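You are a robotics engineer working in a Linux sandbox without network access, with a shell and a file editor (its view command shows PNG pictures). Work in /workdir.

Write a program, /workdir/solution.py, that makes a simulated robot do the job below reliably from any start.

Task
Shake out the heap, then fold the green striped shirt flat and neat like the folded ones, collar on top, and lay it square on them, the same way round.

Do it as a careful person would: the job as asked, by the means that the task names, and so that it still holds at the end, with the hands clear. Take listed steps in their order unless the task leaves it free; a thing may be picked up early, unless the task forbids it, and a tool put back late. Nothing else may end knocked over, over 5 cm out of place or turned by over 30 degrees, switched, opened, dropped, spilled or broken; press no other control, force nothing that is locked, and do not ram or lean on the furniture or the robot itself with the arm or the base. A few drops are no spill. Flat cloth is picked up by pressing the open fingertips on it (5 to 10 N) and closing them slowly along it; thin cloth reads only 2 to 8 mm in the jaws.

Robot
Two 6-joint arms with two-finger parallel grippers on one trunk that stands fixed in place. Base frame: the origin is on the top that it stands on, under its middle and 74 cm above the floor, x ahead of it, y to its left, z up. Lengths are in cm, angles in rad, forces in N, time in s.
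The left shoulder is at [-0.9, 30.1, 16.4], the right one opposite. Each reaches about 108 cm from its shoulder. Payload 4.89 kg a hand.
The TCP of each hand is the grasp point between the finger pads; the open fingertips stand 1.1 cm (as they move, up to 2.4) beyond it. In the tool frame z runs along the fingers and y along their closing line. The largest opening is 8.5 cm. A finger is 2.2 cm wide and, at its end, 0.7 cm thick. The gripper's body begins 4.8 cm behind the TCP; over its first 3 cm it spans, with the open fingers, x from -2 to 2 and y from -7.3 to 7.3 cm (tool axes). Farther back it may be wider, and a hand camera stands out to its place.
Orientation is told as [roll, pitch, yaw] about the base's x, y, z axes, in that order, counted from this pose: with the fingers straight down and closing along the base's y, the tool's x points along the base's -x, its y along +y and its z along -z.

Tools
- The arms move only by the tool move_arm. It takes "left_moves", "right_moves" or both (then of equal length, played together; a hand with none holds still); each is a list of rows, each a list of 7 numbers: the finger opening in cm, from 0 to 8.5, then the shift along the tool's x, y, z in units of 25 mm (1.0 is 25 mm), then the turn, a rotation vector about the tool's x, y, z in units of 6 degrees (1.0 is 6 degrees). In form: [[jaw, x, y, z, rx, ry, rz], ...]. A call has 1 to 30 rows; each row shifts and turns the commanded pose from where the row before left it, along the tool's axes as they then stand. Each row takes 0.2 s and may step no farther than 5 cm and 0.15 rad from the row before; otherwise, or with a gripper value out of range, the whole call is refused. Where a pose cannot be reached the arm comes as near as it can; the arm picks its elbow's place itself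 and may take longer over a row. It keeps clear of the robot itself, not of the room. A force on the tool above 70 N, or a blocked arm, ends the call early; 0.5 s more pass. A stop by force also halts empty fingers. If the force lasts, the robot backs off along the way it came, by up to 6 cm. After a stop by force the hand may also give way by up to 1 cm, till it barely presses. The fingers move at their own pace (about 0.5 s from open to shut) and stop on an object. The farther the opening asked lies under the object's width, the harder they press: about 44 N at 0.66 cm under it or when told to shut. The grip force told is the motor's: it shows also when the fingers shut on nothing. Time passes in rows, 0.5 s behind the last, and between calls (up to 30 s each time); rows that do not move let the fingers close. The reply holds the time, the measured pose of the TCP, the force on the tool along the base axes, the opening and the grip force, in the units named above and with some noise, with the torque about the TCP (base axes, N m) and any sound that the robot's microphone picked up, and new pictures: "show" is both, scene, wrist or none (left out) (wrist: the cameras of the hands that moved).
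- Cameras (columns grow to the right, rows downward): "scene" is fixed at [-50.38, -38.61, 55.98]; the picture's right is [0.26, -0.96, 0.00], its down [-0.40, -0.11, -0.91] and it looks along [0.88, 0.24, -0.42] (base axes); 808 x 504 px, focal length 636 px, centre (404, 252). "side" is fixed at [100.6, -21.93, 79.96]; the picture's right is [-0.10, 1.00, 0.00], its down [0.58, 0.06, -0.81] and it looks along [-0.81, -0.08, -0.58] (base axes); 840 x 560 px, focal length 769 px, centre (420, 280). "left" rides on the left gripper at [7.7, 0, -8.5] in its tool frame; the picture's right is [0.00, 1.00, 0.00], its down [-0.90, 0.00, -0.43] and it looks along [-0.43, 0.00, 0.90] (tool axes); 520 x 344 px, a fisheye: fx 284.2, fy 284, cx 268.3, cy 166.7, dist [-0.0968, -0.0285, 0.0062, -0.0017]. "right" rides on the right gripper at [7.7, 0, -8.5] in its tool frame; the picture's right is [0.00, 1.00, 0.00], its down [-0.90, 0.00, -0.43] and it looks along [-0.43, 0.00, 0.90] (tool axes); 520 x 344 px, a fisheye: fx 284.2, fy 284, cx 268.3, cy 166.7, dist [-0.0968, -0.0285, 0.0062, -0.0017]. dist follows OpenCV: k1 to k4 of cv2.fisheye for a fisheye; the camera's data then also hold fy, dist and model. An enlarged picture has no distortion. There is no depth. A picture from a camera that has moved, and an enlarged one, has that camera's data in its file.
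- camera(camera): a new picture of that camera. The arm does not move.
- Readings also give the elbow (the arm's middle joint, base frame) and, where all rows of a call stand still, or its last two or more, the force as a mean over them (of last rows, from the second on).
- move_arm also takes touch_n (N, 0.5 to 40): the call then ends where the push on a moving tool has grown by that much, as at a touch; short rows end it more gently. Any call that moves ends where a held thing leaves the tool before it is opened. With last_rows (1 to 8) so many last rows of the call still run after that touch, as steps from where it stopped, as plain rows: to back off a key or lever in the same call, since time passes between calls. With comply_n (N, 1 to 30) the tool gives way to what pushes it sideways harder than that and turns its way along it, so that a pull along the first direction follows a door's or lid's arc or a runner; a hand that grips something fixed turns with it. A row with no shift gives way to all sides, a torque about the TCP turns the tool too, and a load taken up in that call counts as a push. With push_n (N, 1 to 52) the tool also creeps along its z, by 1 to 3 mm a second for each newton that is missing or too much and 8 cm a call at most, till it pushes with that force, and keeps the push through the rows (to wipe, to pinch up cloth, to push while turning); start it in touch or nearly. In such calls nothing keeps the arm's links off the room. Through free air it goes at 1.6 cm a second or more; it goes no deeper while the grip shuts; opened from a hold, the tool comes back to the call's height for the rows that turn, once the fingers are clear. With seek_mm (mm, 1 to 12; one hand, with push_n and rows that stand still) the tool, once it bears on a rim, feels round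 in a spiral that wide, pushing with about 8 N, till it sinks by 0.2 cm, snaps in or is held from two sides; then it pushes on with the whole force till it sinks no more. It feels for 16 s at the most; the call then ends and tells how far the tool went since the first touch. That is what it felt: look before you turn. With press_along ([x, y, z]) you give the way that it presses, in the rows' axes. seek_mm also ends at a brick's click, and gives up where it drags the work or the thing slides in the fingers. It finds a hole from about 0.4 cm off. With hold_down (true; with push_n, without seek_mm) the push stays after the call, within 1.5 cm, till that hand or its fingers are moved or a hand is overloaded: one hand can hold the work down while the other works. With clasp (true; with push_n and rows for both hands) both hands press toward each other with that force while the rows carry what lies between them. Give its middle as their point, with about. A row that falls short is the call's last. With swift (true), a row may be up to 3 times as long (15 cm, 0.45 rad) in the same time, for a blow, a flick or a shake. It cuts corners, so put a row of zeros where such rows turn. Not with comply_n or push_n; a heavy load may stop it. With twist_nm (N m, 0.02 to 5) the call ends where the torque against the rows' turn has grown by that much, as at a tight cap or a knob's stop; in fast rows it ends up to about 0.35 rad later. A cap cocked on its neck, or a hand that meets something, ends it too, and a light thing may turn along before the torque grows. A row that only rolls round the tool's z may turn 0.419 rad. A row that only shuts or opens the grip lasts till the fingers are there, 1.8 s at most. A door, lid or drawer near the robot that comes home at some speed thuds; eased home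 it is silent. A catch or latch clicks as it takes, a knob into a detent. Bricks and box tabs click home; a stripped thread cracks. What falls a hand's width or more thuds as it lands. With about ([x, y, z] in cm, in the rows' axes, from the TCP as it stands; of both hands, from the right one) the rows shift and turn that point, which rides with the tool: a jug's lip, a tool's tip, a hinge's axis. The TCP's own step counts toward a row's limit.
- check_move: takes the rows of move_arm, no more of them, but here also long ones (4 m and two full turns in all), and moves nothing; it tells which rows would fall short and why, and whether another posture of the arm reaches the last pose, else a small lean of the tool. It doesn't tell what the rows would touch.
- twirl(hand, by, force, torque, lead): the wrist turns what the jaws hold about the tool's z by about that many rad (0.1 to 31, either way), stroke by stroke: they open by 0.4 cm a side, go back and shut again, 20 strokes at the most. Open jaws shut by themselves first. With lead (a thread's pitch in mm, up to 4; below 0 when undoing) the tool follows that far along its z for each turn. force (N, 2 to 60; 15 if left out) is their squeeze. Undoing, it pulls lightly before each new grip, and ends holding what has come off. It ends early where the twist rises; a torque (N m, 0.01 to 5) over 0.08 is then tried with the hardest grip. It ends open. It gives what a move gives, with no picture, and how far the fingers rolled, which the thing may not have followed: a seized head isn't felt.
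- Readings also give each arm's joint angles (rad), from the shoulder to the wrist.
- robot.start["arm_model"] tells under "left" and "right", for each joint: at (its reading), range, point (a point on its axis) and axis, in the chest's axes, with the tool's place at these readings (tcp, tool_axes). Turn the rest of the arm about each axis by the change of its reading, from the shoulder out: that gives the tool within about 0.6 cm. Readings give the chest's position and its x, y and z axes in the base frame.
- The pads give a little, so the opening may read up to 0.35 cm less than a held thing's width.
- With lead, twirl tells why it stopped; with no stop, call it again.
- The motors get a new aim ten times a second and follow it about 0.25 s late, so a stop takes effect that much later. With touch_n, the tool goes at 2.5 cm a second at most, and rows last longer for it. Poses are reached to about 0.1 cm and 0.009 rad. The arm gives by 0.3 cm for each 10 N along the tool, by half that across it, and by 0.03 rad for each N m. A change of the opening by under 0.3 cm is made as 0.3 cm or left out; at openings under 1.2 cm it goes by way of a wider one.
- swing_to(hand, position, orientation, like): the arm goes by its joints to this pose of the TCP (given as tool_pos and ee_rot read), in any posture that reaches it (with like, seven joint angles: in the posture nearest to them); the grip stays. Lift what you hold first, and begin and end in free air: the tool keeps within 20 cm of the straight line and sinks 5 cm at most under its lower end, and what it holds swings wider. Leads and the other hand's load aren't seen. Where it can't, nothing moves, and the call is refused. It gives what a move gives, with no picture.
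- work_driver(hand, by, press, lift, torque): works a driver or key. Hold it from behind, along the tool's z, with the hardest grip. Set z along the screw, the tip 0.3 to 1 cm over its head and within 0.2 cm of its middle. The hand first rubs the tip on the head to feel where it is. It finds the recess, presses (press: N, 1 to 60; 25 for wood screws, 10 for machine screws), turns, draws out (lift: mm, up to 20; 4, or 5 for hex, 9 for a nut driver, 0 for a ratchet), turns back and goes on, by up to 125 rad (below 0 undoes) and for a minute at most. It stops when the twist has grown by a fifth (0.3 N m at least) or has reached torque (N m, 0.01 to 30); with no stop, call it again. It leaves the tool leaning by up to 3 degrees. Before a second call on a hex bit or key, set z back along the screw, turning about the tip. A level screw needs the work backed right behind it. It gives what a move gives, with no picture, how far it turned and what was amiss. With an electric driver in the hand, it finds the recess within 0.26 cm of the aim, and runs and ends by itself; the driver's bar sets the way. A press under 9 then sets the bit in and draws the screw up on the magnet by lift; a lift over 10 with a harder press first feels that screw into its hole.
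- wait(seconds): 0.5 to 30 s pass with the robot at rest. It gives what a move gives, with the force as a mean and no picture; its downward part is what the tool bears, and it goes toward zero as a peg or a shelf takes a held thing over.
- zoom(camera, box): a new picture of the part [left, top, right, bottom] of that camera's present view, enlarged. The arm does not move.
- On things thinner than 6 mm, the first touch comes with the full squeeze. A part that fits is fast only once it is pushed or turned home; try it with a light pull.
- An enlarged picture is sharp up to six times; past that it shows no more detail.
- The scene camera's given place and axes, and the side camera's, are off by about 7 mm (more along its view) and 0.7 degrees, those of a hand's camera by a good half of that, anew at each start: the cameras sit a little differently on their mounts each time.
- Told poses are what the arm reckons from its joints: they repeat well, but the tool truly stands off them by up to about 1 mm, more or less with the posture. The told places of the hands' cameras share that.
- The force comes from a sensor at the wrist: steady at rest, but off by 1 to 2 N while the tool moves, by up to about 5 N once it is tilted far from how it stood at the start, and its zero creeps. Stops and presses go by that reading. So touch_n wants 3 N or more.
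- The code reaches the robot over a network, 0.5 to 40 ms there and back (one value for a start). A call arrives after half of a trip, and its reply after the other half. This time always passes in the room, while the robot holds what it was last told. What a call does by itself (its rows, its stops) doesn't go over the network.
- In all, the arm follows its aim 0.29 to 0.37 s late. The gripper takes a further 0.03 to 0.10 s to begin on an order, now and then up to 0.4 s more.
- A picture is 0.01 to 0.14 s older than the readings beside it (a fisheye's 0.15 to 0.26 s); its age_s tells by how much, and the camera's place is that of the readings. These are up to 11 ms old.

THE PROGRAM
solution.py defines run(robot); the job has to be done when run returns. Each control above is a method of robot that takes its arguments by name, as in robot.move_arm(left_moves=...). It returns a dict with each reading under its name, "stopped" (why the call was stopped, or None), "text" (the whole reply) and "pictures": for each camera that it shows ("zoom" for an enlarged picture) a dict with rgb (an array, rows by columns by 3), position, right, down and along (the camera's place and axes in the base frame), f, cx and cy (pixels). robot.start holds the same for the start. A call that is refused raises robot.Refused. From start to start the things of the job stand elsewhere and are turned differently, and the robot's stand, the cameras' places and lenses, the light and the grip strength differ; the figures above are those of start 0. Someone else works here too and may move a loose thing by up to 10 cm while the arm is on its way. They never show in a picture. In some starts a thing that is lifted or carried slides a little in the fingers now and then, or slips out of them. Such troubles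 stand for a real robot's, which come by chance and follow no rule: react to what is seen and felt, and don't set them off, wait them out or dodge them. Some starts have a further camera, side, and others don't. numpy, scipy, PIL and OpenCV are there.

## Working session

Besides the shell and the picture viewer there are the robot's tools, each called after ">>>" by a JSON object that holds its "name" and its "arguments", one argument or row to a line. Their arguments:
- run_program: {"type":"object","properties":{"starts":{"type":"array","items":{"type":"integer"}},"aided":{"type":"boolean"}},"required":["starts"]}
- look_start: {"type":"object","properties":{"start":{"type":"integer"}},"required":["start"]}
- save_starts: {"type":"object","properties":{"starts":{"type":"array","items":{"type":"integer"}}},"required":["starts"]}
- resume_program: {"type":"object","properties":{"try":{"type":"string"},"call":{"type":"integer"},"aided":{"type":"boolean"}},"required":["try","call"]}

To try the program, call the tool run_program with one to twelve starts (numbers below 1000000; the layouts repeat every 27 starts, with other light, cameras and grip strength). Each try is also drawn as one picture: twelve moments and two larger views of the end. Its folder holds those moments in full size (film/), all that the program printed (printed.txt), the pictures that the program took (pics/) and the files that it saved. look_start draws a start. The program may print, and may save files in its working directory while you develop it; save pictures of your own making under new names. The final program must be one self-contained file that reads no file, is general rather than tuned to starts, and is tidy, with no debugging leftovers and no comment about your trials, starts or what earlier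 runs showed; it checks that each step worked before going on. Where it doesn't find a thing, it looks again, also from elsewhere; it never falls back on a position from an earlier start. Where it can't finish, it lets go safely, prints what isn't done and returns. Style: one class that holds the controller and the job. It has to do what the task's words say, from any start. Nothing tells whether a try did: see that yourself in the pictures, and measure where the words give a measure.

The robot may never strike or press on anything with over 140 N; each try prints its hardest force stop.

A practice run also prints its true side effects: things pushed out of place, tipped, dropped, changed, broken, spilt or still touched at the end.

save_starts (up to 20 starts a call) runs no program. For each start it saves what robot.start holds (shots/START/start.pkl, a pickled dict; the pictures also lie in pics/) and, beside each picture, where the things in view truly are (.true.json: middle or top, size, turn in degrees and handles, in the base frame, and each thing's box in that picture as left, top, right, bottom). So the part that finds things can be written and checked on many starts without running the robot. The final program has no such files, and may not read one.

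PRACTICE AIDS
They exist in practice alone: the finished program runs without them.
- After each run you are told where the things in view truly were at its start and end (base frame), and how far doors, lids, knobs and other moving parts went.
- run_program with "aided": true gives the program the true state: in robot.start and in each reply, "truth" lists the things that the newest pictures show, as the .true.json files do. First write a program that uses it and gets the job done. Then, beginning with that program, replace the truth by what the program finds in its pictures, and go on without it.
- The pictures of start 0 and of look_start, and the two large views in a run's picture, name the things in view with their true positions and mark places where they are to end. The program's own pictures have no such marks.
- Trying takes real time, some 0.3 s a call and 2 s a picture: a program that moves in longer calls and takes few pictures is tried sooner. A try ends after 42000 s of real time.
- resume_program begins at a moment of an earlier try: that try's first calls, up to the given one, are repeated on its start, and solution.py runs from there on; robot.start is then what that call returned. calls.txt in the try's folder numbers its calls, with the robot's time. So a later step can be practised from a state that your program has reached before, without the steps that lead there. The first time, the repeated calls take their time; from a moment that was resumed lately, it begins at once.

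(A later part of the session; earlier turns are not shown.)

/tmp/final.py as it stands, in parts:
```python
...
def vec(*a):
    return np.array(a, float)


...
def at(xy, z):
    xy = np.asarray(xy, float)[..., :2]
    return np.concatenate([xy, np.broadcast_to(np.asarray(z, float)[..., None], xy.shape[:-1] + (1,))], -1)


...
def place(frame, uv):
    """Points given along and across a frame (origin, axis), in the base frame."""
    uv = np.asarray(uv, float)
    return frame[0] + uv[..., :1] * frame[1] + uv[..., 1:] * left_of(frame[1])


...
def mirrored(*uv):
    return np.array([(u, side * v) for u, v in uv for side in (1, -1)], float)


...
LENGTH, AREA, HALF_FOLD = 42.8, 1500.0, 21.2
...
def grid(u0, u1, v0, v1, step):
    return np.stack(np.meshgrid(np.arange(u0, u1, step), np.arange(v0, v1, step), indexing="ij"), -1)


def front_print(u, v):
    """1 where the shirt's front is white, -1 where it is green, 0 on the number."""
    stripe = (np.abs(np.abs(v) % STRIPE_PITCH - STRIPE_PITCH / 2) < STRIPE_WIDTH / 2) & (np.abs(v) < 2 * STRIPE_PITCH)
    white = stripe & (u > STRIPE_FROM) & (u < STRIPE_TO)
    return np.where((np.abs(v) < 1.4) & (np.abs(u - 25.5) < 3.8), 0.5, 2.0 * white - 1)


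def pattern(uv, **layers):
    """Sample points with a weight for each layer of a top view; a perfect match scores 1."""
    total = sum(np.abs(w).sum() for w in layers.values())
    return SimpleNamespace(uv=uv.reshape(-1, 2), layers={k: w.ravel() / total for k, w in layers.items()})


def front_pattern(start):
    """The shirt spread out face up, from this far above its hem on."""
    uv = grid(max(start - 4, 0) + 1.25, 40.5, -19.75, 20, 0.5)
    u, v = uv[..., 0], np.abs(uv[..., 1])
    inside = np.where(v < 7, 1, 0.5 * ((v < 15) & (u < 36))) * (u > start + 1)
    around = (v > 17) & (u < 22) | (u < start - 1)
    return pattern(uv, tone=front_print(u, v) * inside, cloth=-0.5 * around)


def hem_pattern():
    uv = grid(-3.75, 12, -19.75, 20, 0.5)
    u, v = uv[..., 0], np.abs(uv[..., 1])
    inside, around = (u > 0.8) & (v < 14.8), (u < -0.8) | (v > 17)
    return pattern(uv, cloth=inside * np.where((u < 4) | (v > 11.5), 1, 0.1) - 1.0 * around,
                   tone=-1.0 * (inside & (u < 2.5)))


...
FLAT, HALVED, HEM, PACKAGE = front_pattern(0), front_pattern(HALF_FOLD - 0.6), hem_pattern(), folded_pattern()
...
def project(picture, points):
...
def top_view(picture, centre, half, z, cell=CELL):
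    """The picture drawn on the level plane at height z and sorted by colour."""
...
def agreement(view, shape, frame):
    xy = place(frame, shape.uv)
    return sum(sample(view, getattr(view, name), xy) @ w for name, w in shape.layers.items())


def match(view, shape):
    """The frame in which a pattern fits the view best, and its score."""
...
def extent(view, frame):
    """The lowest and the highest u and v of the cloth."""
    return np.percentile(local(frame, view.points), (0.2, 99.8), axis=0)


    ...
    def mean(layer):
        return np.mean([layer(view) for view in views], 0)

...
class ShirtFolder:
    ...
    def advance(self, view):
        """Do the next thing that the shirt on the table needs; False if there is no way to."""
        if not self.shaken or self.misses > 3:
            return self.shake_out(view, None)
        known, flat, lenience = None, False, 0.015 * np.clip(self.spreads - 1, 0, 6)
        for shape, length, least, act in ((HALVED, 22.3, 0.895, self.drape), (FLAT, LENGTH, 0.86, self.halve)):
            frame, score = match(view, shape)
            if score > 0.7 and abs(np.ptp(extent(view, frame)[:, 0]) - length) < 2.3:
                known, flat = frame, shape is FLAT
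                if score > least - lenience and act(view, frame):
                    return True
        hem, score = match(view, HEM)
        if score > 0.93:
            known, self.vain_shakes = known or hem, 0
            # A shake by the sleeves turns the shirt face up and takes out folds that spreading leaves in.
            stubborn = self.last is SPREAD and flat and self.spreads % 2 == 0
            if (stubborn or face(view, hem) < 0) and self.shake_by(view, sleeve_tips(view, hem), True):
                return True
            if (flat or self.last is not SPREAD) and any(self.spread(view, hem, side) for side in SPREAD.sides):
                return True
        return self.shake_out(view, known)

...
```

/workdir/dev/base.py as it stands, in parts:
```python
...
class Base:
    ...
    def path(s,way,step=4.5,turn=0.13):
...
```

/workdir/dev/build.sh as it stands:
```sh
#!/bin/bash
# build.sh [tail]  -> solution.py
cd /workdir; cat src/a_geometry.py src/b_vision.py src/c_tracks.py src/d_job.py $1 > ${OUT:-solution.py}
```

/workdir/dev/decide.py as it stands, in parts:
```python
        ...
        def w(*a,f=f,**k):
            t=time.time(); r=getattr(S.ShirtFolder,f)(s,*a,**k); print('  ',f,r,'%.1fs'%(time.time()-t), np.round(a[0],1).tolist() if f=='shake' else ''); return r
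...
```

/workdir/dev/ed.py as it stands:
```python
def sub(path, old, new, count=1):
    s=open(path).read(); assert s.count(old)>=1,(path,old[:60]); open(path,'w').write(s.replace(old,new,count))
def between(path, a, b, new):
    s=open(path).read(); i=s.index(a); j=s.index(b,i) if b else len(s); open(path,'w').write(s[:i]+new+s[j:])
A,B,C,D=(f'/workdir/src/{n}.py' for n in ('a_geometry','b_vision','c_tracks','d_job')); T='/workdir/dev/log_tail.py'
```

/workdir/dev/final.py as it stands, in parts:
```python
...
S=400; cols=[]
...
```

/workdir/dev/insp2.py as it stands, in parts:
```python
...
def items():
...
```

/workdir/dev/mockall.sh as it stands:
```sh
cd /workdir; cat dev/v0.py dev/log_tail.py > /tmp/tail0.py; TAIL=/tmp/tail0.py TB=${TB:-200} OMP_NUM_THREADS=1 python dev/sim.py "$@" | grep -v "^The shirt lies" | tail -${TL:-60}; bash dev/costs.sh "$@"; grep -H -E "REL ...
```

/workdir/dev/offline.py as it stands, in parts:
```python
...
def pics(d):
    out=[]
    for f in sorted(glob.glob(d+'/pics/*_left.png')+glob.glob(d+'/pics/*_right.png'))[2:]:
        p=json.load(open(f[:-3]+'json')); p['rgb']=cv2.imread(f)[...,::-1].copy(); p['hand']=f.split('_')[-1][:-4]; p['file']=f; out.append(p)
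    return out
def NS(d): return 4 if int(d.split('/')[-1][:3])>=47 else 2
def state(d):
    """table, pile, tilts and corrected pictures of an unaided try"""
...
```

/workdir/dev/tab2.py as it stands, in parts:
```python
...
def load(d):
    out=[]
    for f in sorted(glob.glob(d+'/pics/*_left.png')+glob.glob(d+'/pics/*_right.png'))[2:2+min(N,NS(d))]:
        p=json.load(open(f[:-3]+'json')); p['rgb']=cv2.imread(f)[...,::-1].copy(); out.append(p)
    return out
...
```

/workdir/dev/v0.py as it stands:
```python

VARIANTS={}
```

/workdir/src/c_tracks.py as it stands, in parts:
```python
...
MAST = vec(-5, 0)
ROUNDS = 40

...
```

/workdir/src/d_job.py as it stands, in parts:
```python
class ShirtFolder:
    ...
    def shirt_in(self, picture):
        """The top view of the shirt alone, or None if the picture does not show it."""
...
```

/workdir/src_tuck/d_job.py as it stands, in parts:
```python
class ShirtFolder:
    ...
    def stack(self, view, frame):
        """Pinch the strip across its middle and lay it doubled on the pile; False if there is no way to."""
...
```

```bash
cd /workdir; cat dev/widths.py; cat dev/seq.py; cat dev/costs.sh; head -c 1500 dev/log_tail.py
```

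```text
import sys,os; sys.path.insert(0,'/workdir/dev')
from offline import *
from multiprocessing import Pool
# widths.py RUN... : last look in the shirt's own frame, with the drape's way
def one(d):
    try:
        s,P,tilt=state(d)
        if 'lies folded' not in open(d+'/printed.txt').read(): return None
        view=S.top_view(P[-2],s.pile[0],30,S.PILE_TOP); 
        v=s.shirt_in(P[-3]); h,sc=S.match(v,S.HALVED); frame=S.place(h,(S.extent(v,h)[:,0].mean(),0)),h[1]
        view=S.top_view(P[-2],s.pile[0],36,S.PILE_TOP); S.keep_only(view,view.mask&(S.outside(frame,S.vec(12,20),S.seen_at(view,1.0))>0)); s.pile,ps=S.match(view,S.PACKAGE)
        s.state={f'{k}_joint angles':[0,0,0,1.3,1.3,1.57,0] for k in S.HANDS}
        plans=s.drape_plans(frame); way=next(iter(plans)); plan=plans[way]
        w=S.top_view(P[-1],s.pile[0],32,7.3); S.keep_only(w,np.any(S.blobs(w,50),0)&(S.outside(s.pile,S.BOARD,w.xy)<3)); f,psc=S.match(w,S.PACKAGE)
        return dict(name=d.split('/')[-1],pile=s.pile,f=f,way=way,last=P[-1],half=P[-3],frame=frame,hs=sc,ps=psc,ext=S.extent(v,h),R={k:x.R for k,x in plan.ways.items()})
    except Exception as e:
        print(d,repr(e)); return None
if __name__=='__main__':
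    ds=[d for r in sys.argv[1:] for d in sorted(glob.glob(f'/workdir/runs/{r}_start*'))]
    out=[x for x in Pool(4).map(one,ds) if x]
    old=pickle.load(open('/tmp/widths.pkl','rb')) if os.path.exists('/tmp/widths.pkl') else {}
    old.update({x['name']:x for x in out}); pickle.dump(old,open('/tmp/widths.pkl','wb'))
    for x in out: print(x['name'],x['way'],round(x['hs'],2),round(x['ps'],2),x['ext'].round(1).tolist(),S.local(x['pile'],x['f'][0]).round(1))
import sys; sys.path.insert(0,'/workdir/dev')
from offline import *
# seq.py out run_start ...: every look of an unaided try as a top view, with scores
rows=[]; N=7; Z=250
for r in sys.argv[2:]:
    s,P,tilt=state('/workdir/runs/'+r); ims=[]; print(r,{k:v is not None and (1000*v).round() for k,v in tilt.items()})
    for p,q in zip(P[NS(r):],P[NS(r)+1:]+[None]):
        if q and q['hand']==p['hand'] and np.linalg.norm(np.subtract(q['position'],p['position']))<.5 and int(q['file'][-12:].split('_')[0][-2:])-int(p['file'][-12:].split('_')[0][-2:]) in range(6): continue
        v=s.shirt_in(p); near=np.linalg.norm(np.array(p['position'][:2])-s.pile[0])<3; txt=''
        c=s.pile[0] if near or v is None else (v.points.min(0)+v.points.max(0))/2; R=17 if near else 33
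        g=np.linspace(R,-R,Z); xy=c+np.stack(np.meshgrid(g,g,indexing='ij'),-1); u,w=S.project(p,S.at(xy,6.5 if near else .5)); im=cv2.remap(p['rgb'],u.astype('f'),w.astype('f'),cv2.INTER_CUBIC)[...,::-1].copy()
        if v is not None and not near: txt='F%.2f H%.2f hem%.2f'%tuple(S.match(v,k)[1] for k in (S.FLAT,S.HALVED,S.HEM))
        if near:
            w=S.top_view(p,s.pile[0],32,7.3); S.keep_only(w,np.any(S.blobs(w,50),0)&(S.outside(s.pile,S.BOARD,w.xy)<3)); f,sc=S.match(w,S.PACKAGE); txt='P%.2f cr%.1f'%(sc,S.creases(w,f))
        cv2.putText(im,r[-3:]+' '+p['file'].split('/')[-1][:5],(3,14),0,.45,(0,255,255),1); cv2.putText(im,txt,(3,Z-6),0,.5,(255,255,255),1); ims.append(im)
    while len(ims)%N: ims.append(0*ims[0])
    rows+=[np.hstack(ims[i:i+N]) for i in range(0,len(ims),N)]
cv2.imwrite(sys.argv[1],np.vstack(rows),[1,88])
for n in "$@"; do echo -n "$n: "; grep -E " cost " /tmp/mock_start$n/log.txt | sed -E 's/\] t=.*//; s/^\[//; s/ cost//; s/left/L/g; s/right/R/g; s/ +/ /g; s/\[ /[/g; s/ sw0//g; s/\/\[[^]]*\]//g' | tr '\n' '|'; echo; done


import json, os, pickle, time, traceback


class Dev(ShirtFolder):
    t0, shots, label = time.time(), 0, 'survey'

    def note(s, tag, full=False):
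        l = s.state
        t = next((t for t in l.get('truth') or [] if t['name'].startswith('green')), None)
        hands = [f"{h[0]}:{np.round(s.pose(h)[0], 1)} w={l[h + '_width']} g={l[h + '_grasp_force']:.0f} F={np.round(l[h + '_contact_force']).astype(int)}" for h in HANDS] if full else []
        with open('log.txt', 'a') as f:
            print(f"[{tag}] t={l['time_s']:.0f} r={time.time() - s.t0:.0f}", *hands, f"| own {t['own_corners']} neck {t['neck']} open {t['lies_open']} top {t['top_z']}" if t else '', file=f)

    def follow(s, *a, **k):
        ok = super().follow(*a, **k)
        if not ok: s.note('SHORT ' + str(s.state['stopped'])[:110] + ' ' + str(s.state.get('text'))[-0:0], True)
        return ok

    def picture(s, hand):
        s.eye = hand; s.raw = getattr(s, 'raw', [])[-1:] + [super().picture(hand)]
        return s.raw[-1]

    def look(s, points, z=0.0):
        s.spot, old = (points.min(0) + points.max(0)) / 2, dict(s.tilt)
        p = super().look(points, z); hand = s.eye
        r = s.robot.zoom(camera=hand, box=[268 - 165, 0, 268 + 165, 330]); s.state['truth'] = r.get('truth'); zoom = r['pictures']['zoom']
        if old[hand] is None: s.note(f"tilt {hand} {None if s.tilt[hand] is None else (1000 * s.tilt[hand]).round(1)}")
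        if s.tilt[hand] is not None: zoom = {**zoom, **{k: Rotation.from_
```

```bash
cd /workdir; (nice bash dev/mockall.sh 0 7 12 18 20 2 13 17 5 6 11 19 21 23 24 26 > /tmp/mock.txt 2>&1 &) ; cat > dev/blur.py <<'E'
import sys,os; sys.path.insert(0,'/workdir/dev')
from offline import *
W=pickle.load(open('/tmp/widths.pkl','rb'))
def pat(start,b):
    uv=S.grid(max(start-4,0)+1.25,40.5,-19.75,20,0.5); u,v=uv[...,0],np.abs(uv[...,1])
    inside=np.where(v<7,1,0.5*((v<15)&(u<36)))*(u>start+1)
    sure=np.all([S.front_print(u+du,v+dv)==S.front_print(u,v) for du in (-b,b) for dv in (-b,b)],0)&(np.abs(S.front_print(u,v))==1)
    around=(v>17)&(u<22)|(u<start-1)
    return S.pattern(uv,tone=S.front_print(u,v)*inside*sure,cloth=-0.5*around)
H2=pat(S.HALF_FOLD-0.6,0.4)
def view_of(p,c):
    v=S.top_view(p,c,36,0.5); 
    return v
rows=[]
for name,x in W.items():
    s=object.__new__(S.ShirtFolder); s.pile=x['pile']; s.table=(S.MIDDLE*0+x['frame'][0],S.vec(1,0))
    v=s.shirt_in(x['half'])
    f0=S.place(x['frame'],(-x['ext'][:,0].mean(),0)),x['frame'][1]
    rows.append((S.agreement(v,H2,f0),S.agreement(v,S.HALVED,f0),name))
for r in sorted(rows): print('%.3f %.3f %s'%r)
E
timeout 200 python dev/blur.py
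```

```text
0.758 0.687 038_start217
0.942 0.845 038_start214
0.949 0.874 038_start216
0.977 0.899 056_start260
0.988 0.913 048_start237
0.988 0.910 038_start206
0.991 0.912 048_start229
0.992 0.911 054_start250
0.992 0.922 041_start220
0.992 0.905 048_start236
0.992 0.920 056_start261
0.993 0.928 038_start207
0.993 0.906 048_start230
0.994 0.917 038_start211
0.994 0.911 054_start246
0.994 0.906 041_start218
0.995 0.918 041_start226
0.995 0.914 056_start263
0.995 0.917 038_start213
0.995 0.917 056_start254
0.996 0.921 056_start266
0.996 0.921 054_start241
0.996 0.931 041_start222
0.997 0.927 041_start221
0.997 0.923 056_start276
0.997 0.913 054_start245
0.997 0.906 056_start264
0.997 0.925 048_start234
0.997 0.912 056_start262
0.997 0.915 056_start256
0.997 0.919 048_start235
0.997 0.910 038_start209
0.997 0.926 038_start215
0.997 0.939 048_start233
0.997 0.932 048_start240
0.997 0.942 054_start242
0.997 0.934 054_start249
0.998 0.927 048_start232
0.998 0.922 054_start247
0.998 0.912 048_start231
0.998 0.936 056_start267
0.998 0.933 041_start227
0.998 0.933 041_start219
0.998 0.916 038_start208
0.998 0.916 054_start252
0.998 0.927 048_start238
0.999 0.948 038_start210
0.999 0.934 038_start212
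0.999 0.942 048_start239
0.999 0.941 041_start243
0.999 0.928 054_start244
0.999 0.947 054_start251
0.999 0.936 041_start225
0.999 0.935 054_start253
0.999 0.931 041_start224
1.000 0.925 054_start248
```

```bash
cd /workdir; timeout 250 python dev/decide.py 056_start270 051:0:SHAKE:1 069:0:SHAKE:1 087:0:SHAKE:1 2>&1 | tail -30
```

```text
(no output)
```

```bash
cd /workdir; cat /tmp/mock.txt | cut -c1-420; ps aux | grep -E "python|mock" | grep -v grep | head; diff src_056/d_job.py src/d_job.py | head -90
```

```text
0 t=160 cpu=73  low(9.0, 26) pile(4.8, 45) drag [ 9. -0.] | half+ [ 17 -10] 150 | flat+ [38 41] -150 | halved+ [50 41] 135 | pack [0.7 0.5] face 1 side 1
7 t=156 cpu=40  low(8.5, 15) pile(4.8, 40) half+ [41 41] 165 | flat+ [53 38] 150 | halved+ [53 38] 105 | pack [0.7 0.5] face 1 side 1
12 t=179 cpu=110  low(9.1, 40) pile(5.2, 25) drag [6. 6.] | half+ [ 29 -13] -180 | flat+ [ 29 -16] -90 | halved+ [ 26 -13] 60 | pack [ 0.7 -0.5] face 1 side -1
18 t=160 cpu=94  low(8.9, 42) pile(7.1, 53) drag [6. 9.] | half+ [ 29 -10] -135 | flat+ [ 29 -10] -150 | halved+ [35 -4] -165 | pack [ 0.7 -0.5] face 1 side -1
20 t=159 cpu=93  low(9.5, 43) pile(4.5, 43) half+ [26 -4] 165 | flat+ [29 -4] 120 | halved+ [35 -4] -165 | pack [1.  0.5] face 1 side 1
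2 t=167 cpu=67  low(9.8, 44) pile(5.2, 25) drag [15. 12.] | half+ [38  8] -15 | flat+ [35 14] 75 | halved+ [38 11] -45 | pack [0.6 0.5] face 1 side 1
13 t=188 cpu=45  low(9.1, 42) pile(5.1, 48) drag [12.  9.] | half+ [38  8] -15 | flat+ [41 17] 90 | halved+ [35 11] -165 | pack [0.6 0.5] face 1 side 1
17 t=202 cpu=42  low(8.9, 26) pile(5.4, 41) drag [24. 18.] | half- [35 11] 150 | half+ [35 15] -30 | flat+ [41 20] 75 | halved+ [41 11] -45 | pack [0.7 0.5] face 1 side 1
5 t=164 cpu=52  low(8.9, 26) pile(5.2, 17) half+ [ 20 -19] -135 | flat+ [ 29 -25] -90 | halved+ [ 26 -13] 45 | pack [0.7 0.4] face 1 side 1
6 t=146 cpu=29  low(8.7, 22) pile(6.5, 30) half+ [ 23 -16] -135 | flat+ [ 29 -13] 105 | halved+ [32 -7] 150 | pack [0.7 0.5] face 1 side 1
11 t=151 cpu=33  low(8.7, 21) pile(5.2, 17) half+ [29 -4] 180 | flat+ [ 29 -11] 105 | halved+ [32 -7] 165 | pack [0.7 0.5] face 1 side 1
19 t=173 cpu=28  low(8.7, 38) pile(4.9, 17) drag [15.  6.] | half+ [ 29 -13] -180 | flat+ [ 29 -19] -90 | halved+ [ 29 -16] -165 | pack [0.7 0.5] face 1 side 1
21 t=163 cpu=31  low(8.7, 32) pile(5.0, 23) half+ [ 26 -13] -180 | flat+ [ 29 -18] -90 | halved+ [ 29 -16] 165 | pack [ 0.8 -0.5] face 1 side -1
23 t=161 cpu=28  low(9.8, 39) pile(5.2, 18) half+ [23 -7] -180 | flat+ [ 32 -22] -90 | halved+ [ 29 -16] -45 | pack [0.7 0.5] face 1 side 1
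24 t=183 cpu=55  low(6.6, 39) pile(4.8, 47) drag [9. 3.] | half+ [ 20 -16] -135 | flat+ [ 29 -25] -90 | halved+ [ 26 -10] -150 | pack [ 0.7 -0.5] face 1 side -1
26 t=163 cpu=29  low(9.8, 39) pile(5.1, 13) half+ [29 -7] -165 | flat+ [ 26 -13] -90 | halved+ [ 29 -13] -60 | pack [0.7 0.5] face 1 side 1
0: drag 0.0 L [0 0]|shake 2.9 L [15 0] R [15 0]|spread 8.4 R sw30 [-26 14] L [0 0]|halve 2.3 R [0 0] L [15 0]|drape 1.2 R [15 0] L [0 0]|patting [-8. 7.] 0.0|patting [6. 7.] 0.0|patting [6. -7.] 0.0|patting [-9. -7.] 0.0|
7: shake 4.6 L [15 0] R [15 0]|spread 1.8 R [0 0] L [0 0]|halve 1.5 R [0 0] L [0 0]|drape 1.0 R [15 0] L [0 0]|patting [-9. 7.] 0.0|patting [6. 7.] 0.0|patting [6. -7.] 0.0|patting [-9. -7.] 0.0|
12: drag 0.0 L [0 0]|shake 2.6 L [15 0] R [0 0]|spread 2.0 R [0 0] L [0 0]|halve 4.3 L [0 0] R [15 0]|drape 5.4 R [0 0] L [-15 0]|patting [-8. 7.] 0.0|patting [6. 7.] 0.0|patting [6. -7.] 9.6|patting [-8. -7.] 0.0|
18: drag 0.0 L [0 0]|shake 3.1 L sw-45 [0 0] R [0 0]|spread 1.8 R [0 0] L [0 0]|halve 1.0 R [0 0] L [0 0]|drape 12.1 R [30 0] L [-15 0]|patting [-8. 7.] 9.6|patting [6. 7.] 0.4|patting [6. -7.] 0.3|patting [-8. -7.] 4.1|
20: shake 3.4 L sw-45 [0 0] R [-15 0]|spread 0.7 R [0 0] L [0 0]|halve 1.7 R [-15 0] L [0 0]|drape 9.6 R sw-20 [14 5] L [-15 0]|patting [-8. 7.] 9.6|patting [6. 7.] 0.4|patting [6. -7.] 0.3|patting [-9. -7.] 4.3|
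2: drag 0.0 R [0 0]|shake 2.8 L [-15 0] R [-15 0]|spread 2.0 L [15 0] R [0 0]|halve 1.1 L [-15 0] R [0 0]|drape 1.9 L [15 0] R [0 0]|patting [-8. 7.] 0.0|patting [6. 7.] 0.0|patting [6. -7.] 0.1|patting [-8. -7.] 9.6|
13: drag 0.0 R [0 0]|shake 2.7 L [-15 0] R [-15 0]|spread 2.0 L [15 0] R [0 0]|halve 1.2 R [0 0] L [0 0]|drape 1.9 L [15 0] R [0 0]|patting [-8. 7.] 0.0|patting [6. 7.] 0.0|patting [6. -7.] 0.0|patting [-8. -7.] 9.6|
17: drag 0.0 R [0 0]|shake 3.8 L [-15 0] R [-15 0]|shake 3.1 L [15 0] R [30 0]|spread 3.5 L [15 0] R sw-30 [0 0]|halve 1.3 L [-15 0] R [0 0]|drape 1.6 L [15 0] R [0 0]|patting [-8. 7.] 0.0|patting [6. 7.] 0.0|patting [6. -7.] 0.0|patting [-9. -7.] 4.2|
5: shake 5.7 L [15 0] R sw-45 [11 11]|spread 3.0 R [0 0] L [0 0]|halve 5.8 L [15 0] R [30 0]|drape 5.7 R sw-20 [-14 -5] L [-15 0]|patting [-9. 7.] 0.0|patting [6. 7.] 0.0|patting [6. -7.] 9.6|patting [-8. -7.] 0.0|
6: shake 2.6 L [15 0] R [0 0]|spread 1.6 R [0 0] L [0 0]|halve 4.2 R [-30 0] L [-15 0]|drape 3.1 R [15 0] L [0 0]|patting [-8. 7.] 0.0|patting [6. 7.] 0.0|patting [6. -7.] 0.0|patting [-9. -7.] 0.0|
11: shake 1.9 L [0 0] R [-15 0]|spread 1.3 R [0 0] L [0 0]|halve 2.9 R [-15 0] L [0 0]|drape 3.4 R [15 0] L [0 0]|patting [-9. 7.] 0.0|patting [6. 7.] 0.1|patting [6. -7.] 0.1|patting [-8. -7.] 0.0|
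19: drag 0.6 L [0 0]|shake 2.5 L [15 0] R [0 0]|spread 2.5 R [0 0] L [0 0]|halve 3.6 R [0 0] L [0 0]|drape 4.7 R [30 0] L [0 0]|patting [-9. 7.] 0.0|patting [6. 7.] 0.0|patting [6. -7.] 0.5|patting [-8. -7.] 0.0|
21: shake 2.5 L [15 0] R [0 0]|spread 2.7 R [0 0] L [0 0]|halve 3.3 R [0 0] L [0 0]|drape 4.3 R [15 0] L [0 0]|patting [-9. 7.] 0.0|patting [6. 7.] 0.0|patting [6. -7.] 0.1|patting [-8. -7.] 0.0|
23: shake 1.9 L [15 0] R [0 0]|spread 1.7 R [0 0] L [0 0]|halve 4.0 R [0 0] L [0 0]|drape 3.0 L [15 0] R [0 0]|patting [-9. 7.] 0.0|patting [6. 7.] 0.0|patting [6. -7.] 0.2|patting [-8. -7.] 0.0|
24: drag 0.0 L [0 0]|shake 3.2 L [15 0] R [0 0]|spread 3.1 R [0 0] L [0 0]|halve 6.3 L [15 0] R [30 0]|drape 6.6 L [15 0] R [0 0]|patting [-8. 7.] 0.0|patting [6. 7.] 0.0|patting [6. -7.] 9.6|patting [-8. -7.] 0.0|
26: shake 2.6 L [15 0] R [0 0]|spread 4.2 R [0 0] L [0 0]|halve 3.2 R [0 0] L [0 0]|drape 1.4 L [15 0] R [0 0]|patting [-8. 7.] 0.0|patting [6. 7.] 0.0|patting [6. -7.] 0.2|patting [-8. -7.] 0.0|
237c237
<         if (tips[..., 2] < self.ground(tips)).any():
---
>         if (tips[..., 2] < self.ground(tips)).any() or winds_round_post(tips[:, 2:-1], track.style.length):
469,471c469,472
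<         """Lower what the hands still hold, open them and raise them."""
<         def shift(hands, rise, **options):
<             self.follow({hand: ([self.pose(hand)[0] + rise * UP], [self.pose(hand)[1]]) for hand in hands}, **options)
---
>         """Lower what the hands still hold over the table, open them and raise them."""
>         def shift(hands, by, **options):
>             with contextlib.suppress(RuntimeError, self.robot.Refused):
>                 self.follow({hand: ([self.pose(hand)[0] + by], [self.pose(hand)[1]]) for hand in hands}, **options)
474,476c475,480
<         if holding:
<             with contextlib.suppress(RuntimeError, self.robot.Refused):
<                 shift(holding, min(0, PILE_TOP + 7 - min(self.pose(hand)[0][2] for hand in holding)), touch_n=10)
---
>         held = np.array([self.pose(hand)[0] for hand in holding])
>         if holding and held[:, 2].min() > PILE_TOP + 7:
>             middle = local(self.table, held.mean(0))
>             inward = place((0, self.table[1]), np.clip(middle, 20 - TABLE, TABLE - 20) - middle)
>             shift(holding, at(inward, 0.0), touch_n=10)
>             shift(holding, (PILE_TOP + 7 - held[:, 2].min()) * UP, touch_n=10)
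479,481c483,484
<             with contextlib.suppress(RuntimeError, self.robot.Refused):
<                 shift(low, 0, jaws=dict.fromkeys(low, 4.0))
<                 shift(low, 8)
---
>             shift(low, 0, jaws=dict.fromkeys(low, 4.0))
>             shift(low, 8 * UP)
533,534c536,538
<                 if narrower:
<                     plan.track, plan.ways, taut = narrower.track, narrower.ways, narrower.track.hang + 1
---
>                 if not narrower:
>                     raise RuntimeError("the shirt cannot be shaken without stretching it")
>                 plan.track, plan.ways, taut = narrower.track, narrower.ways, narrower.track.hang + 1
549c553
<         safe = min(widest, apart * (0.5 + 0.5 * np.sqrt(max(1, AREA / area(view)))))
---
>         safe = apart if self.shaken else min(widest, apart * (0.5 + 0.5 * np.sqrt(max(1, AREA / area(view)))))
625a630,631
>             # The shirt has to stop swinging before its lower edge meets the pile.
>             self.send({hand: [[0.0] * 7] * 15 for hand in plan.ways})
```

```bash
cd /workdir; (timeout 400 python -u dev/decide.py 056_start270 031:0:SHAKE:1 > /tmp/dec.txt 2>&1 &) ; cat > dev/blur2.py <<'E'
import sys,os; sys.path.insert(0,'/workdir/dev')
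from offline import *
def pat(start,b):
    uv=S.grid(max(start-4,0)+1.25,40.5,-19.75,20,0.5); u,v=uv[...,0],np.abs(uv[...,1])
    inside=np.where(v<7,1,0.5*((v<15)&(u<36)))*(u>start+1)
    sure=np.all([S.front_print(u+du,v+dv)==S.front_print(u,v) for du in (-b,b) for dv in (-b,b)],0)&(np.abs(S.front_print(u,v))==1)
    around=(v>17)&(u<22)|(u<start-1)
    return S.pattern(uv,tone=S.front_print(u,v)*inside*sure,cloth=-0.5*around)
H2,F2=pat(S.HALF_FOLD-0.6,0.4),pat(0,0.4)
ims=[];Z=250
for r in sys.argv[1:]:
    s,P,tilt=state('/workdir/runs/'+r)
    for p in P[NS(r)+2:-2][:14]:
        v=s.shirt_in(p)
        if v is None or np.linalg.norm(np.array(p['position'][:2])-s.pile[0])<3: continue
        for nm,a,b,L in (('H',S.HALVED,H2,22.3),('F',S.FLAT,F2,S.LENGTH)):
            f,sc=S.match(v,a)
            if sc>0.7 and abs(np.ptp(S.extent(v,f)[:,0])-L)<2.3:
                txt='%s %.3f %.3f'%(nm,sc,S.agreement(v,b,f)); print(r,p['file'].split('/')[-1],txt,flush=True)
                g=np.linspace(27,-27,Z); xy=S.place((S.place(f,(32 if nm=='H' else 21,0)),f[1]),np.stack(np.meshgrid(g,g,indexing='ij'),-1)); u,w=S.project(p,S.at(xy,.5)); im=cv2.remap(p['rgb'],u.astype('f'),w.astype('f'),cv2.INTER_CUBIC)[...,::-1].copy()
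                cv2.putText(im,r[-3:]+' '+p['file'].split('/')[-1][:5],(3,14),0,.45,(0,255,255),1); cv2.putText(im,txt,(3,Z-6),0,.55,(255,255,255),1); ims.append(im)
N=6
while len(ims)%N: ims.append(0*ims[0])
cv2.imwrite('/tmp/b.jpg',np.vstack([np.hstack(ims[i:i+N]) for i in range(0,len(ims),N)]),[1,88])
E
timeout 150 python dev/blur2.py 056_start255 054_start249 056_start260 056_start261 054_start245 038_start214 038_start216; cat /tmp/dec.txt
```

```text
056_start255 050_right.png F 0.915 0.999
056_start255 065_left.png H 0.890 0.980
056_start255 094_right.png F 0.893 0.986
056_start255 106_left.png H 0.865 0.960
054_start249 049_left.png F 0.869 0.971
054_start249 061_left.png H 0.876 0.967
054_start249 122_left.png F 0.841 0.937
056_start260 079_right.png F 0.880 0.973
056_start260 091_right.png H 0.899 0.977
056_start261 058_left.png F 0.917 0.998
056_start261 071_left.png H 0.926 0.996
056_start261 123_left.png H 0.711 0.787
056_start261 190_left.png F 0.917 0.996
056_start261 201_left.png H 0.920 0.992
054_start245 077_right.png F 0.898 0.997
054_start245 091_right.png H 0.913 0.997
038_start214 040_right.png F 0.905 0.998
038_start214 054_right.png H 0.913 0.996
038_start216 092_left.png F 0.863 0.964
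038_start216 105_left.png F 0.885 0.978
038_start216 131_left.png F 0.875 0.977
038_start216 143_left.png F 0.866 0.975
038_start216 154_left.png H 0.905 0.984
table (array([15.58072731, 14.24242926]), array([0.70095754, 0.71320301])) pile (array([40.30768198, 11.99802113]), array([-0.80970077,  0.58684296]))
031
   shake True 17.4s [[14.7, -11.9], [19.2, -29.0]]
   SHAKE cost 8.4 total -1.0 ['left', 'right']
```

View /tmp/b.jpg

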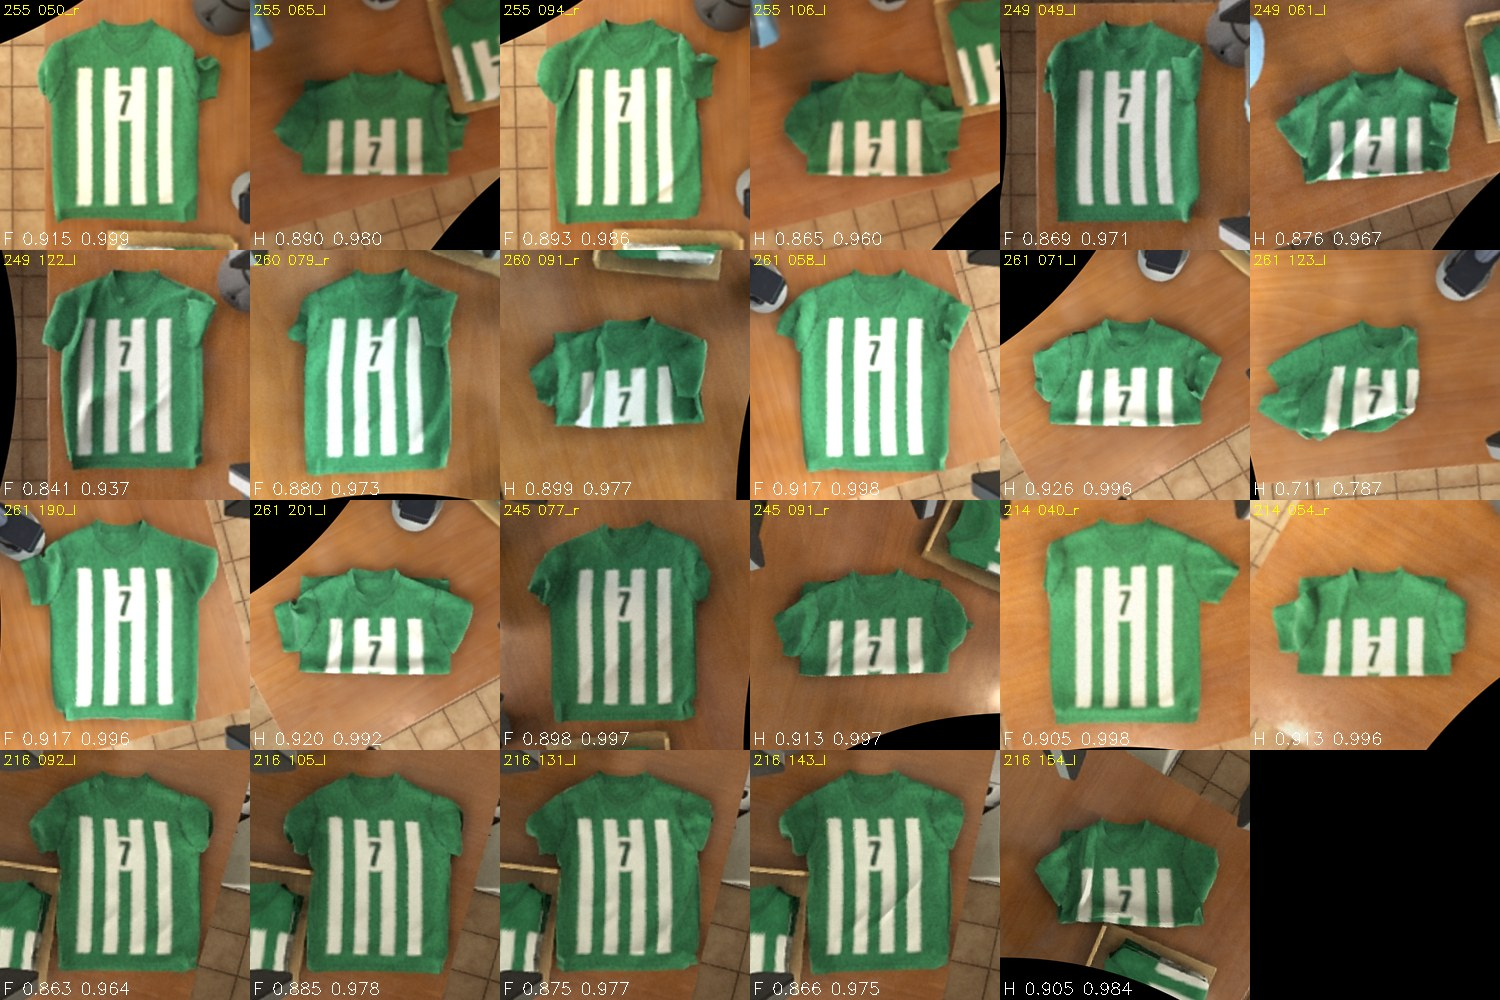

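View /tmp/d.jpg

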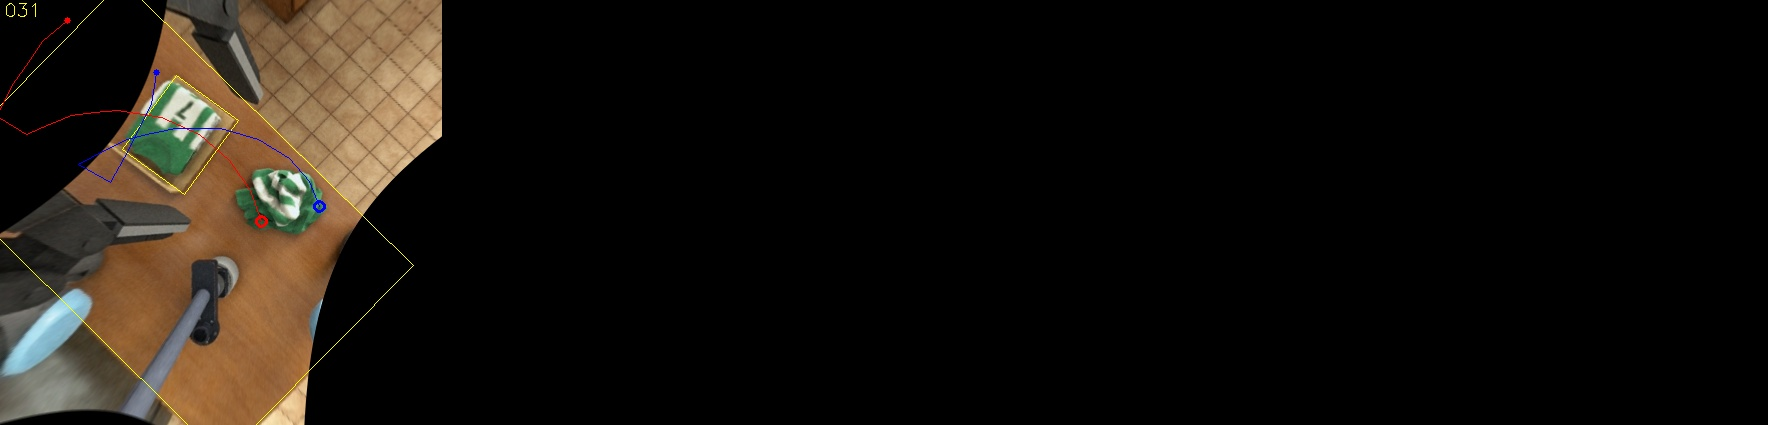

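```bash
cd /workdir; python - <<'E'
exec(open('dev/ed.py').read())
between(B,"def front_pattern(start):","def hem_pattern",'''def front_pattern(start):
    """The shirt spread out face up, from this far above its hem on.

    Its core leaves out what a blurred picture smears: the number and the borders of the stripes.
    """
    uv = grid(max(start - 4, 0) + 1.25, 40.5, -19.75, 20, 0.5)
    u, v = uv[..., 0], np.abs(uv[..., 1])
    inside = np.where(v < 7, 1, 0.5 * ((v < 15) & (u < 36))) * (u > start + 1)
    tone, cloth = front_print(u, v) * inside, -0.5 * ((v > 17) & (u < 22) | (u < start - 1))
    plain = np.abs(sum(front_print(u + du, v + dv) for du, dv in mirrored((0.4, 0.4), (-0.4, 0.4)))) == 4
    shape = pattern(uv, tone=tone, cloth=cloth)
    shape.core = pattern(uv, tone=tone * plain, cloth=cloth)
    return shape


''')
sub(D,"((HALVED, 22.3, 0.895, self.drape), (FLAT, LENGTH, 0.86, self.halve))","((HALVED, 22.3, 0.972, self.drape), (FLAT, LENGTH, 0.975, self.halve))")
sub(D,"if score > least - lenience and act(view, frame):","if agreement(view, shape.core, frame) > least - lenience and act(view, frame):")
E
OUT=/tmp/final.py bash dev/build.sh
(timeout 170 python -u dev/decide.py 056_start270 051:0:SHAKE:1 > /tmp/dec.txt 2>&1 &)
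cat > dev/blur3.py <<'E'
import sys,os; sys.path.insert(0,'/workdir/dev')
from offline import *
W=pickle.load(open('/tmp/widths.pkl','rb')); out=[]
for name,x in W.items():
    if name[:3] not in('054','056','048'): continue
    fs=sorted(glob.glob('/workdir/runs/'+name+'/pics/*_left.png')+glob.glob('/workdir/runs/'+name+'/pics/*_right.png')); i=fs.index(x['half']['file'])
    f=fs[i-1]
    if f.split('_')[-1]==fs[i].split('_')[-1] and int(fs[i].split('/')[-1][:3])-int(f.split('/')[-1][:3])<5: f=fs[i-2]
    p=json.load(open(f[:-3]+'json')); p['rgb']=cv2.imread(f)[...,::-1].copy()
    s=object.__new__(S.ShirtFolder); s.pile=x['pile']; s.table=(x['frame'][0],S.vec(1,0))
    v=s.shirt_in(p); fr,sc=S.match(v,S.FLAT); vh=s.shirt_in(x['half']); f0=S.place(x['frame'],(-x['ext'][:,0].mean(),0)),x['frame'][1]
    out.append((S.agreement(v,S.FLAT.core,fr),sc,S.agreement(vh,S.HALVED.core,f0),name))
for r in sorted(out)[:14]: print('F %.3f (old %.3f) H %.3f %s'%r)
print(len(out))
E
timeout 120 python dev/blur3.py; sleep 20; cat /tmp/dec.txt
```

```text
F 0.947 (old 0.867) H 0.988 048_start237
F 0.971 (old 0.864) H 0.992 048_start236
F 0.974 (old 0.880) H 0.977 056_start260
F 0.975 (old 0.859) H 0.997 056_start276
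F 0.977 (old 0.881) H 0.995 056_start254
F 0.979 (old 0.880) H 0.998 054_start252
F 0.986 (old 0.888) H 0.996 056_start266
F 0.986 (old 0.907) H 0.997 048_start235
F 0.987 (old 0.899) H 0.992 054_start250
F 0.988 (old 0.892) H 0.997 056_start262
F 0.989 (old 0.890) H 0.998 048_start232
F 0.990 (old 0.896) H 0.994 054_start246
F 0.992 (old 0.938) H 0.997 048_start233
F 0.993 (old 0.898) H 0.993 048_start230
34
table (array([15.58072731, 14.24242926]), array([0.70095754, 0.71320301])) pile (array([40.30768198, 11.99802113]), array([-0.80970077,  0.58684296]))
051
   shake True 14.8s [[17.3, -32.8], [39.2, -9.6]]
   SHAKE cost 6.7 total -1.0 ['right', 'left']
```

```bash
cd /workdir; sed -i 's/(FLAT, LENGTH, 0.975, self.halve)/(FLAT, LENGTH, 0.965, self.halve)/' src/d_job.py; OUT=/tmp/final.py bash dev/build.sh; python -c "
import cv2; im=cv2.imread('/tmp/d.jpg'); cv2.imwrite('/tmp/d1.jpg',cv2.resize(im[:,:445],None,fx=1.6,fy=1.6))"; awk 'length>120' /tmp/final.py; (nice bash dev/mockall.sh 1 3 9 16 > /tmp/mock.txt 2>&1 &)
```

```text
(no output)
```

View /tmp/d1.jpg

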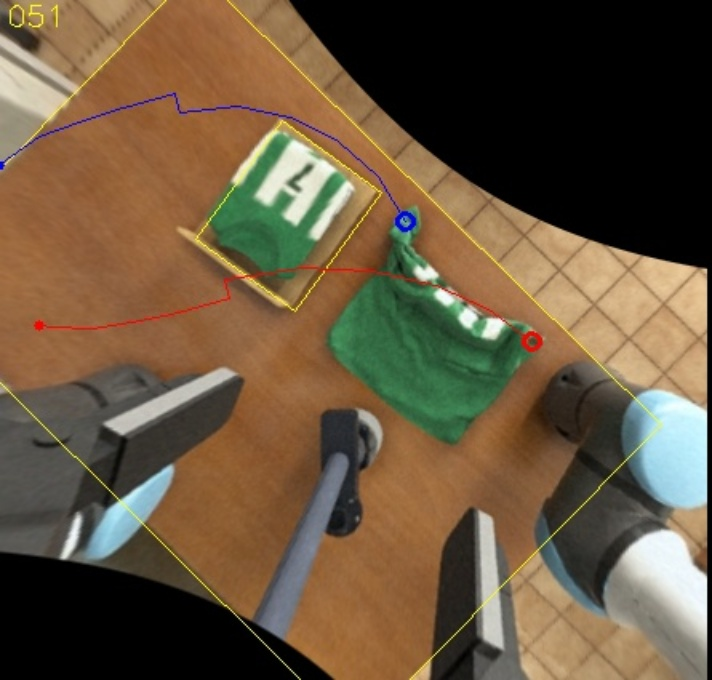

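```bash
cd /workdir; for r in 054_start249 056_start261 056_start270 056_start255 056_start260 056_start254; do echo $r $(grep -c camera runs/$r/calls.txt) $(tail -1 runs/$r/calls.txt | cut -c1-80); done; sleep 45; cat /tmp/mock.txt | cut -c1-200
```

```text
054_start249 24 218 732.5 s camera
056_start261 22 190 585.6 s camera
056_start270 40 307 1204.5 s camera
056_start255 33 148 459.5 s camera
056_start260 15 96 290.1 s camera
056_start254 12 72 215.4 s camera
1 t=156 cpu=26  low(9.8, 37) pile(5.2, 18) half+ [32 -7] -135 | flat+ [ 35 -13] 150 | halved+ [ 41 -10] -165 | pack [ 0.3 -0.5] face 1 side -1
3 t=147 cpu=23  low(8.7, 30) pile(5.2, 18) half+ [ 29 -13] -135 | flat+ [ 32 -10] -135 | halved+ [ 35 -13] -135 | pack [0.6 0.5] face 1 side 1
9 t=154 cpu=28  low(9.8, 37) pile(5.2, 18) half+ [32 -7] -135 | flat+ [ 35 -13] 150 | halved+ [ 41 -10] -165 | pack [ 0.4 -0.5] face 1 side -1
16 t=153 cpu=22  low(8.0, 14) pile(3.2, 14) half+ [ 38 -22] -135 | flat+ [ 47 -31] -120 | halved+ [ 44 -22] -105 | pack [0.6 0.5] face 1 side 1
1: shake 1.0 R [15 0] L [0 0]|spread 0.8 R [0 0] L [0 0]|halve 0.9 R [0 0] L [0 0]|drape 5.2 R [15 0] L [-15 0]|patting [-8. 7.] 0.0|patting [6. 7.] 0.0|patting [6. -7.] 4.0|patting [-8. -7.] 9.7|
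3: shake 1.1 L [15 0] R [0 0]|spread 1.4 R [0 0] L [0 0]|halve 1.6 R [0 0] L [0 0]|drape 2.8 L [15 0] R [0 0]|patting [-8. 7.] 0.5|patting [6. 7.] 0.0|patting [6. -7.] 2.4|patting [-8. -7.] 10.0|
9: shake 1.0 R [15 0] L [0 0]|spread 0.8 R [0 0] L [0 0]|halve 0.7 R [0 0] L [0 0]|drape 5.0 R [15 0] L [-15 0]|patting [-9. 7.] 0.2|patting [6. 7.] 0.0|patting [6. -7.] 4.0|patting [-8. -7.] 9.7|
16: shake 2.1 L [15 0] R [0 0]|spread 1.2 R [0 0] L [0 0]|halve 0.3 R [0 0] L [0 0]|drape 1.1 L [15 0] R [0 0]|patting [-8. 7.] 0.0|patting [6. 7.] 0.0|patting [6. -7.] 0.1|patting [-8. -7.] 0.1|
```

```bash
cd /workdir; sed -i 's/^ROUNDS = 40/ROUNDS = 28/' src/c_tracks.py; bash dev/build.sh; OUT=/tmp/final.py bash dev/build.sh; awk 'length>120' solution.py; python -c "import solution; print('ok')"; python -m pyflakes solution.py 2>&1 | head; grep -n -E "truth|open\(|pickle" solution.py; rm -rf src_057; cp -r src src_057; cat src_056/{a_geometry,b_vision,c_tracks,d_job}.py > dev/solution_056.py
```

```text
ok
python3.13: No module named pyflakes
```

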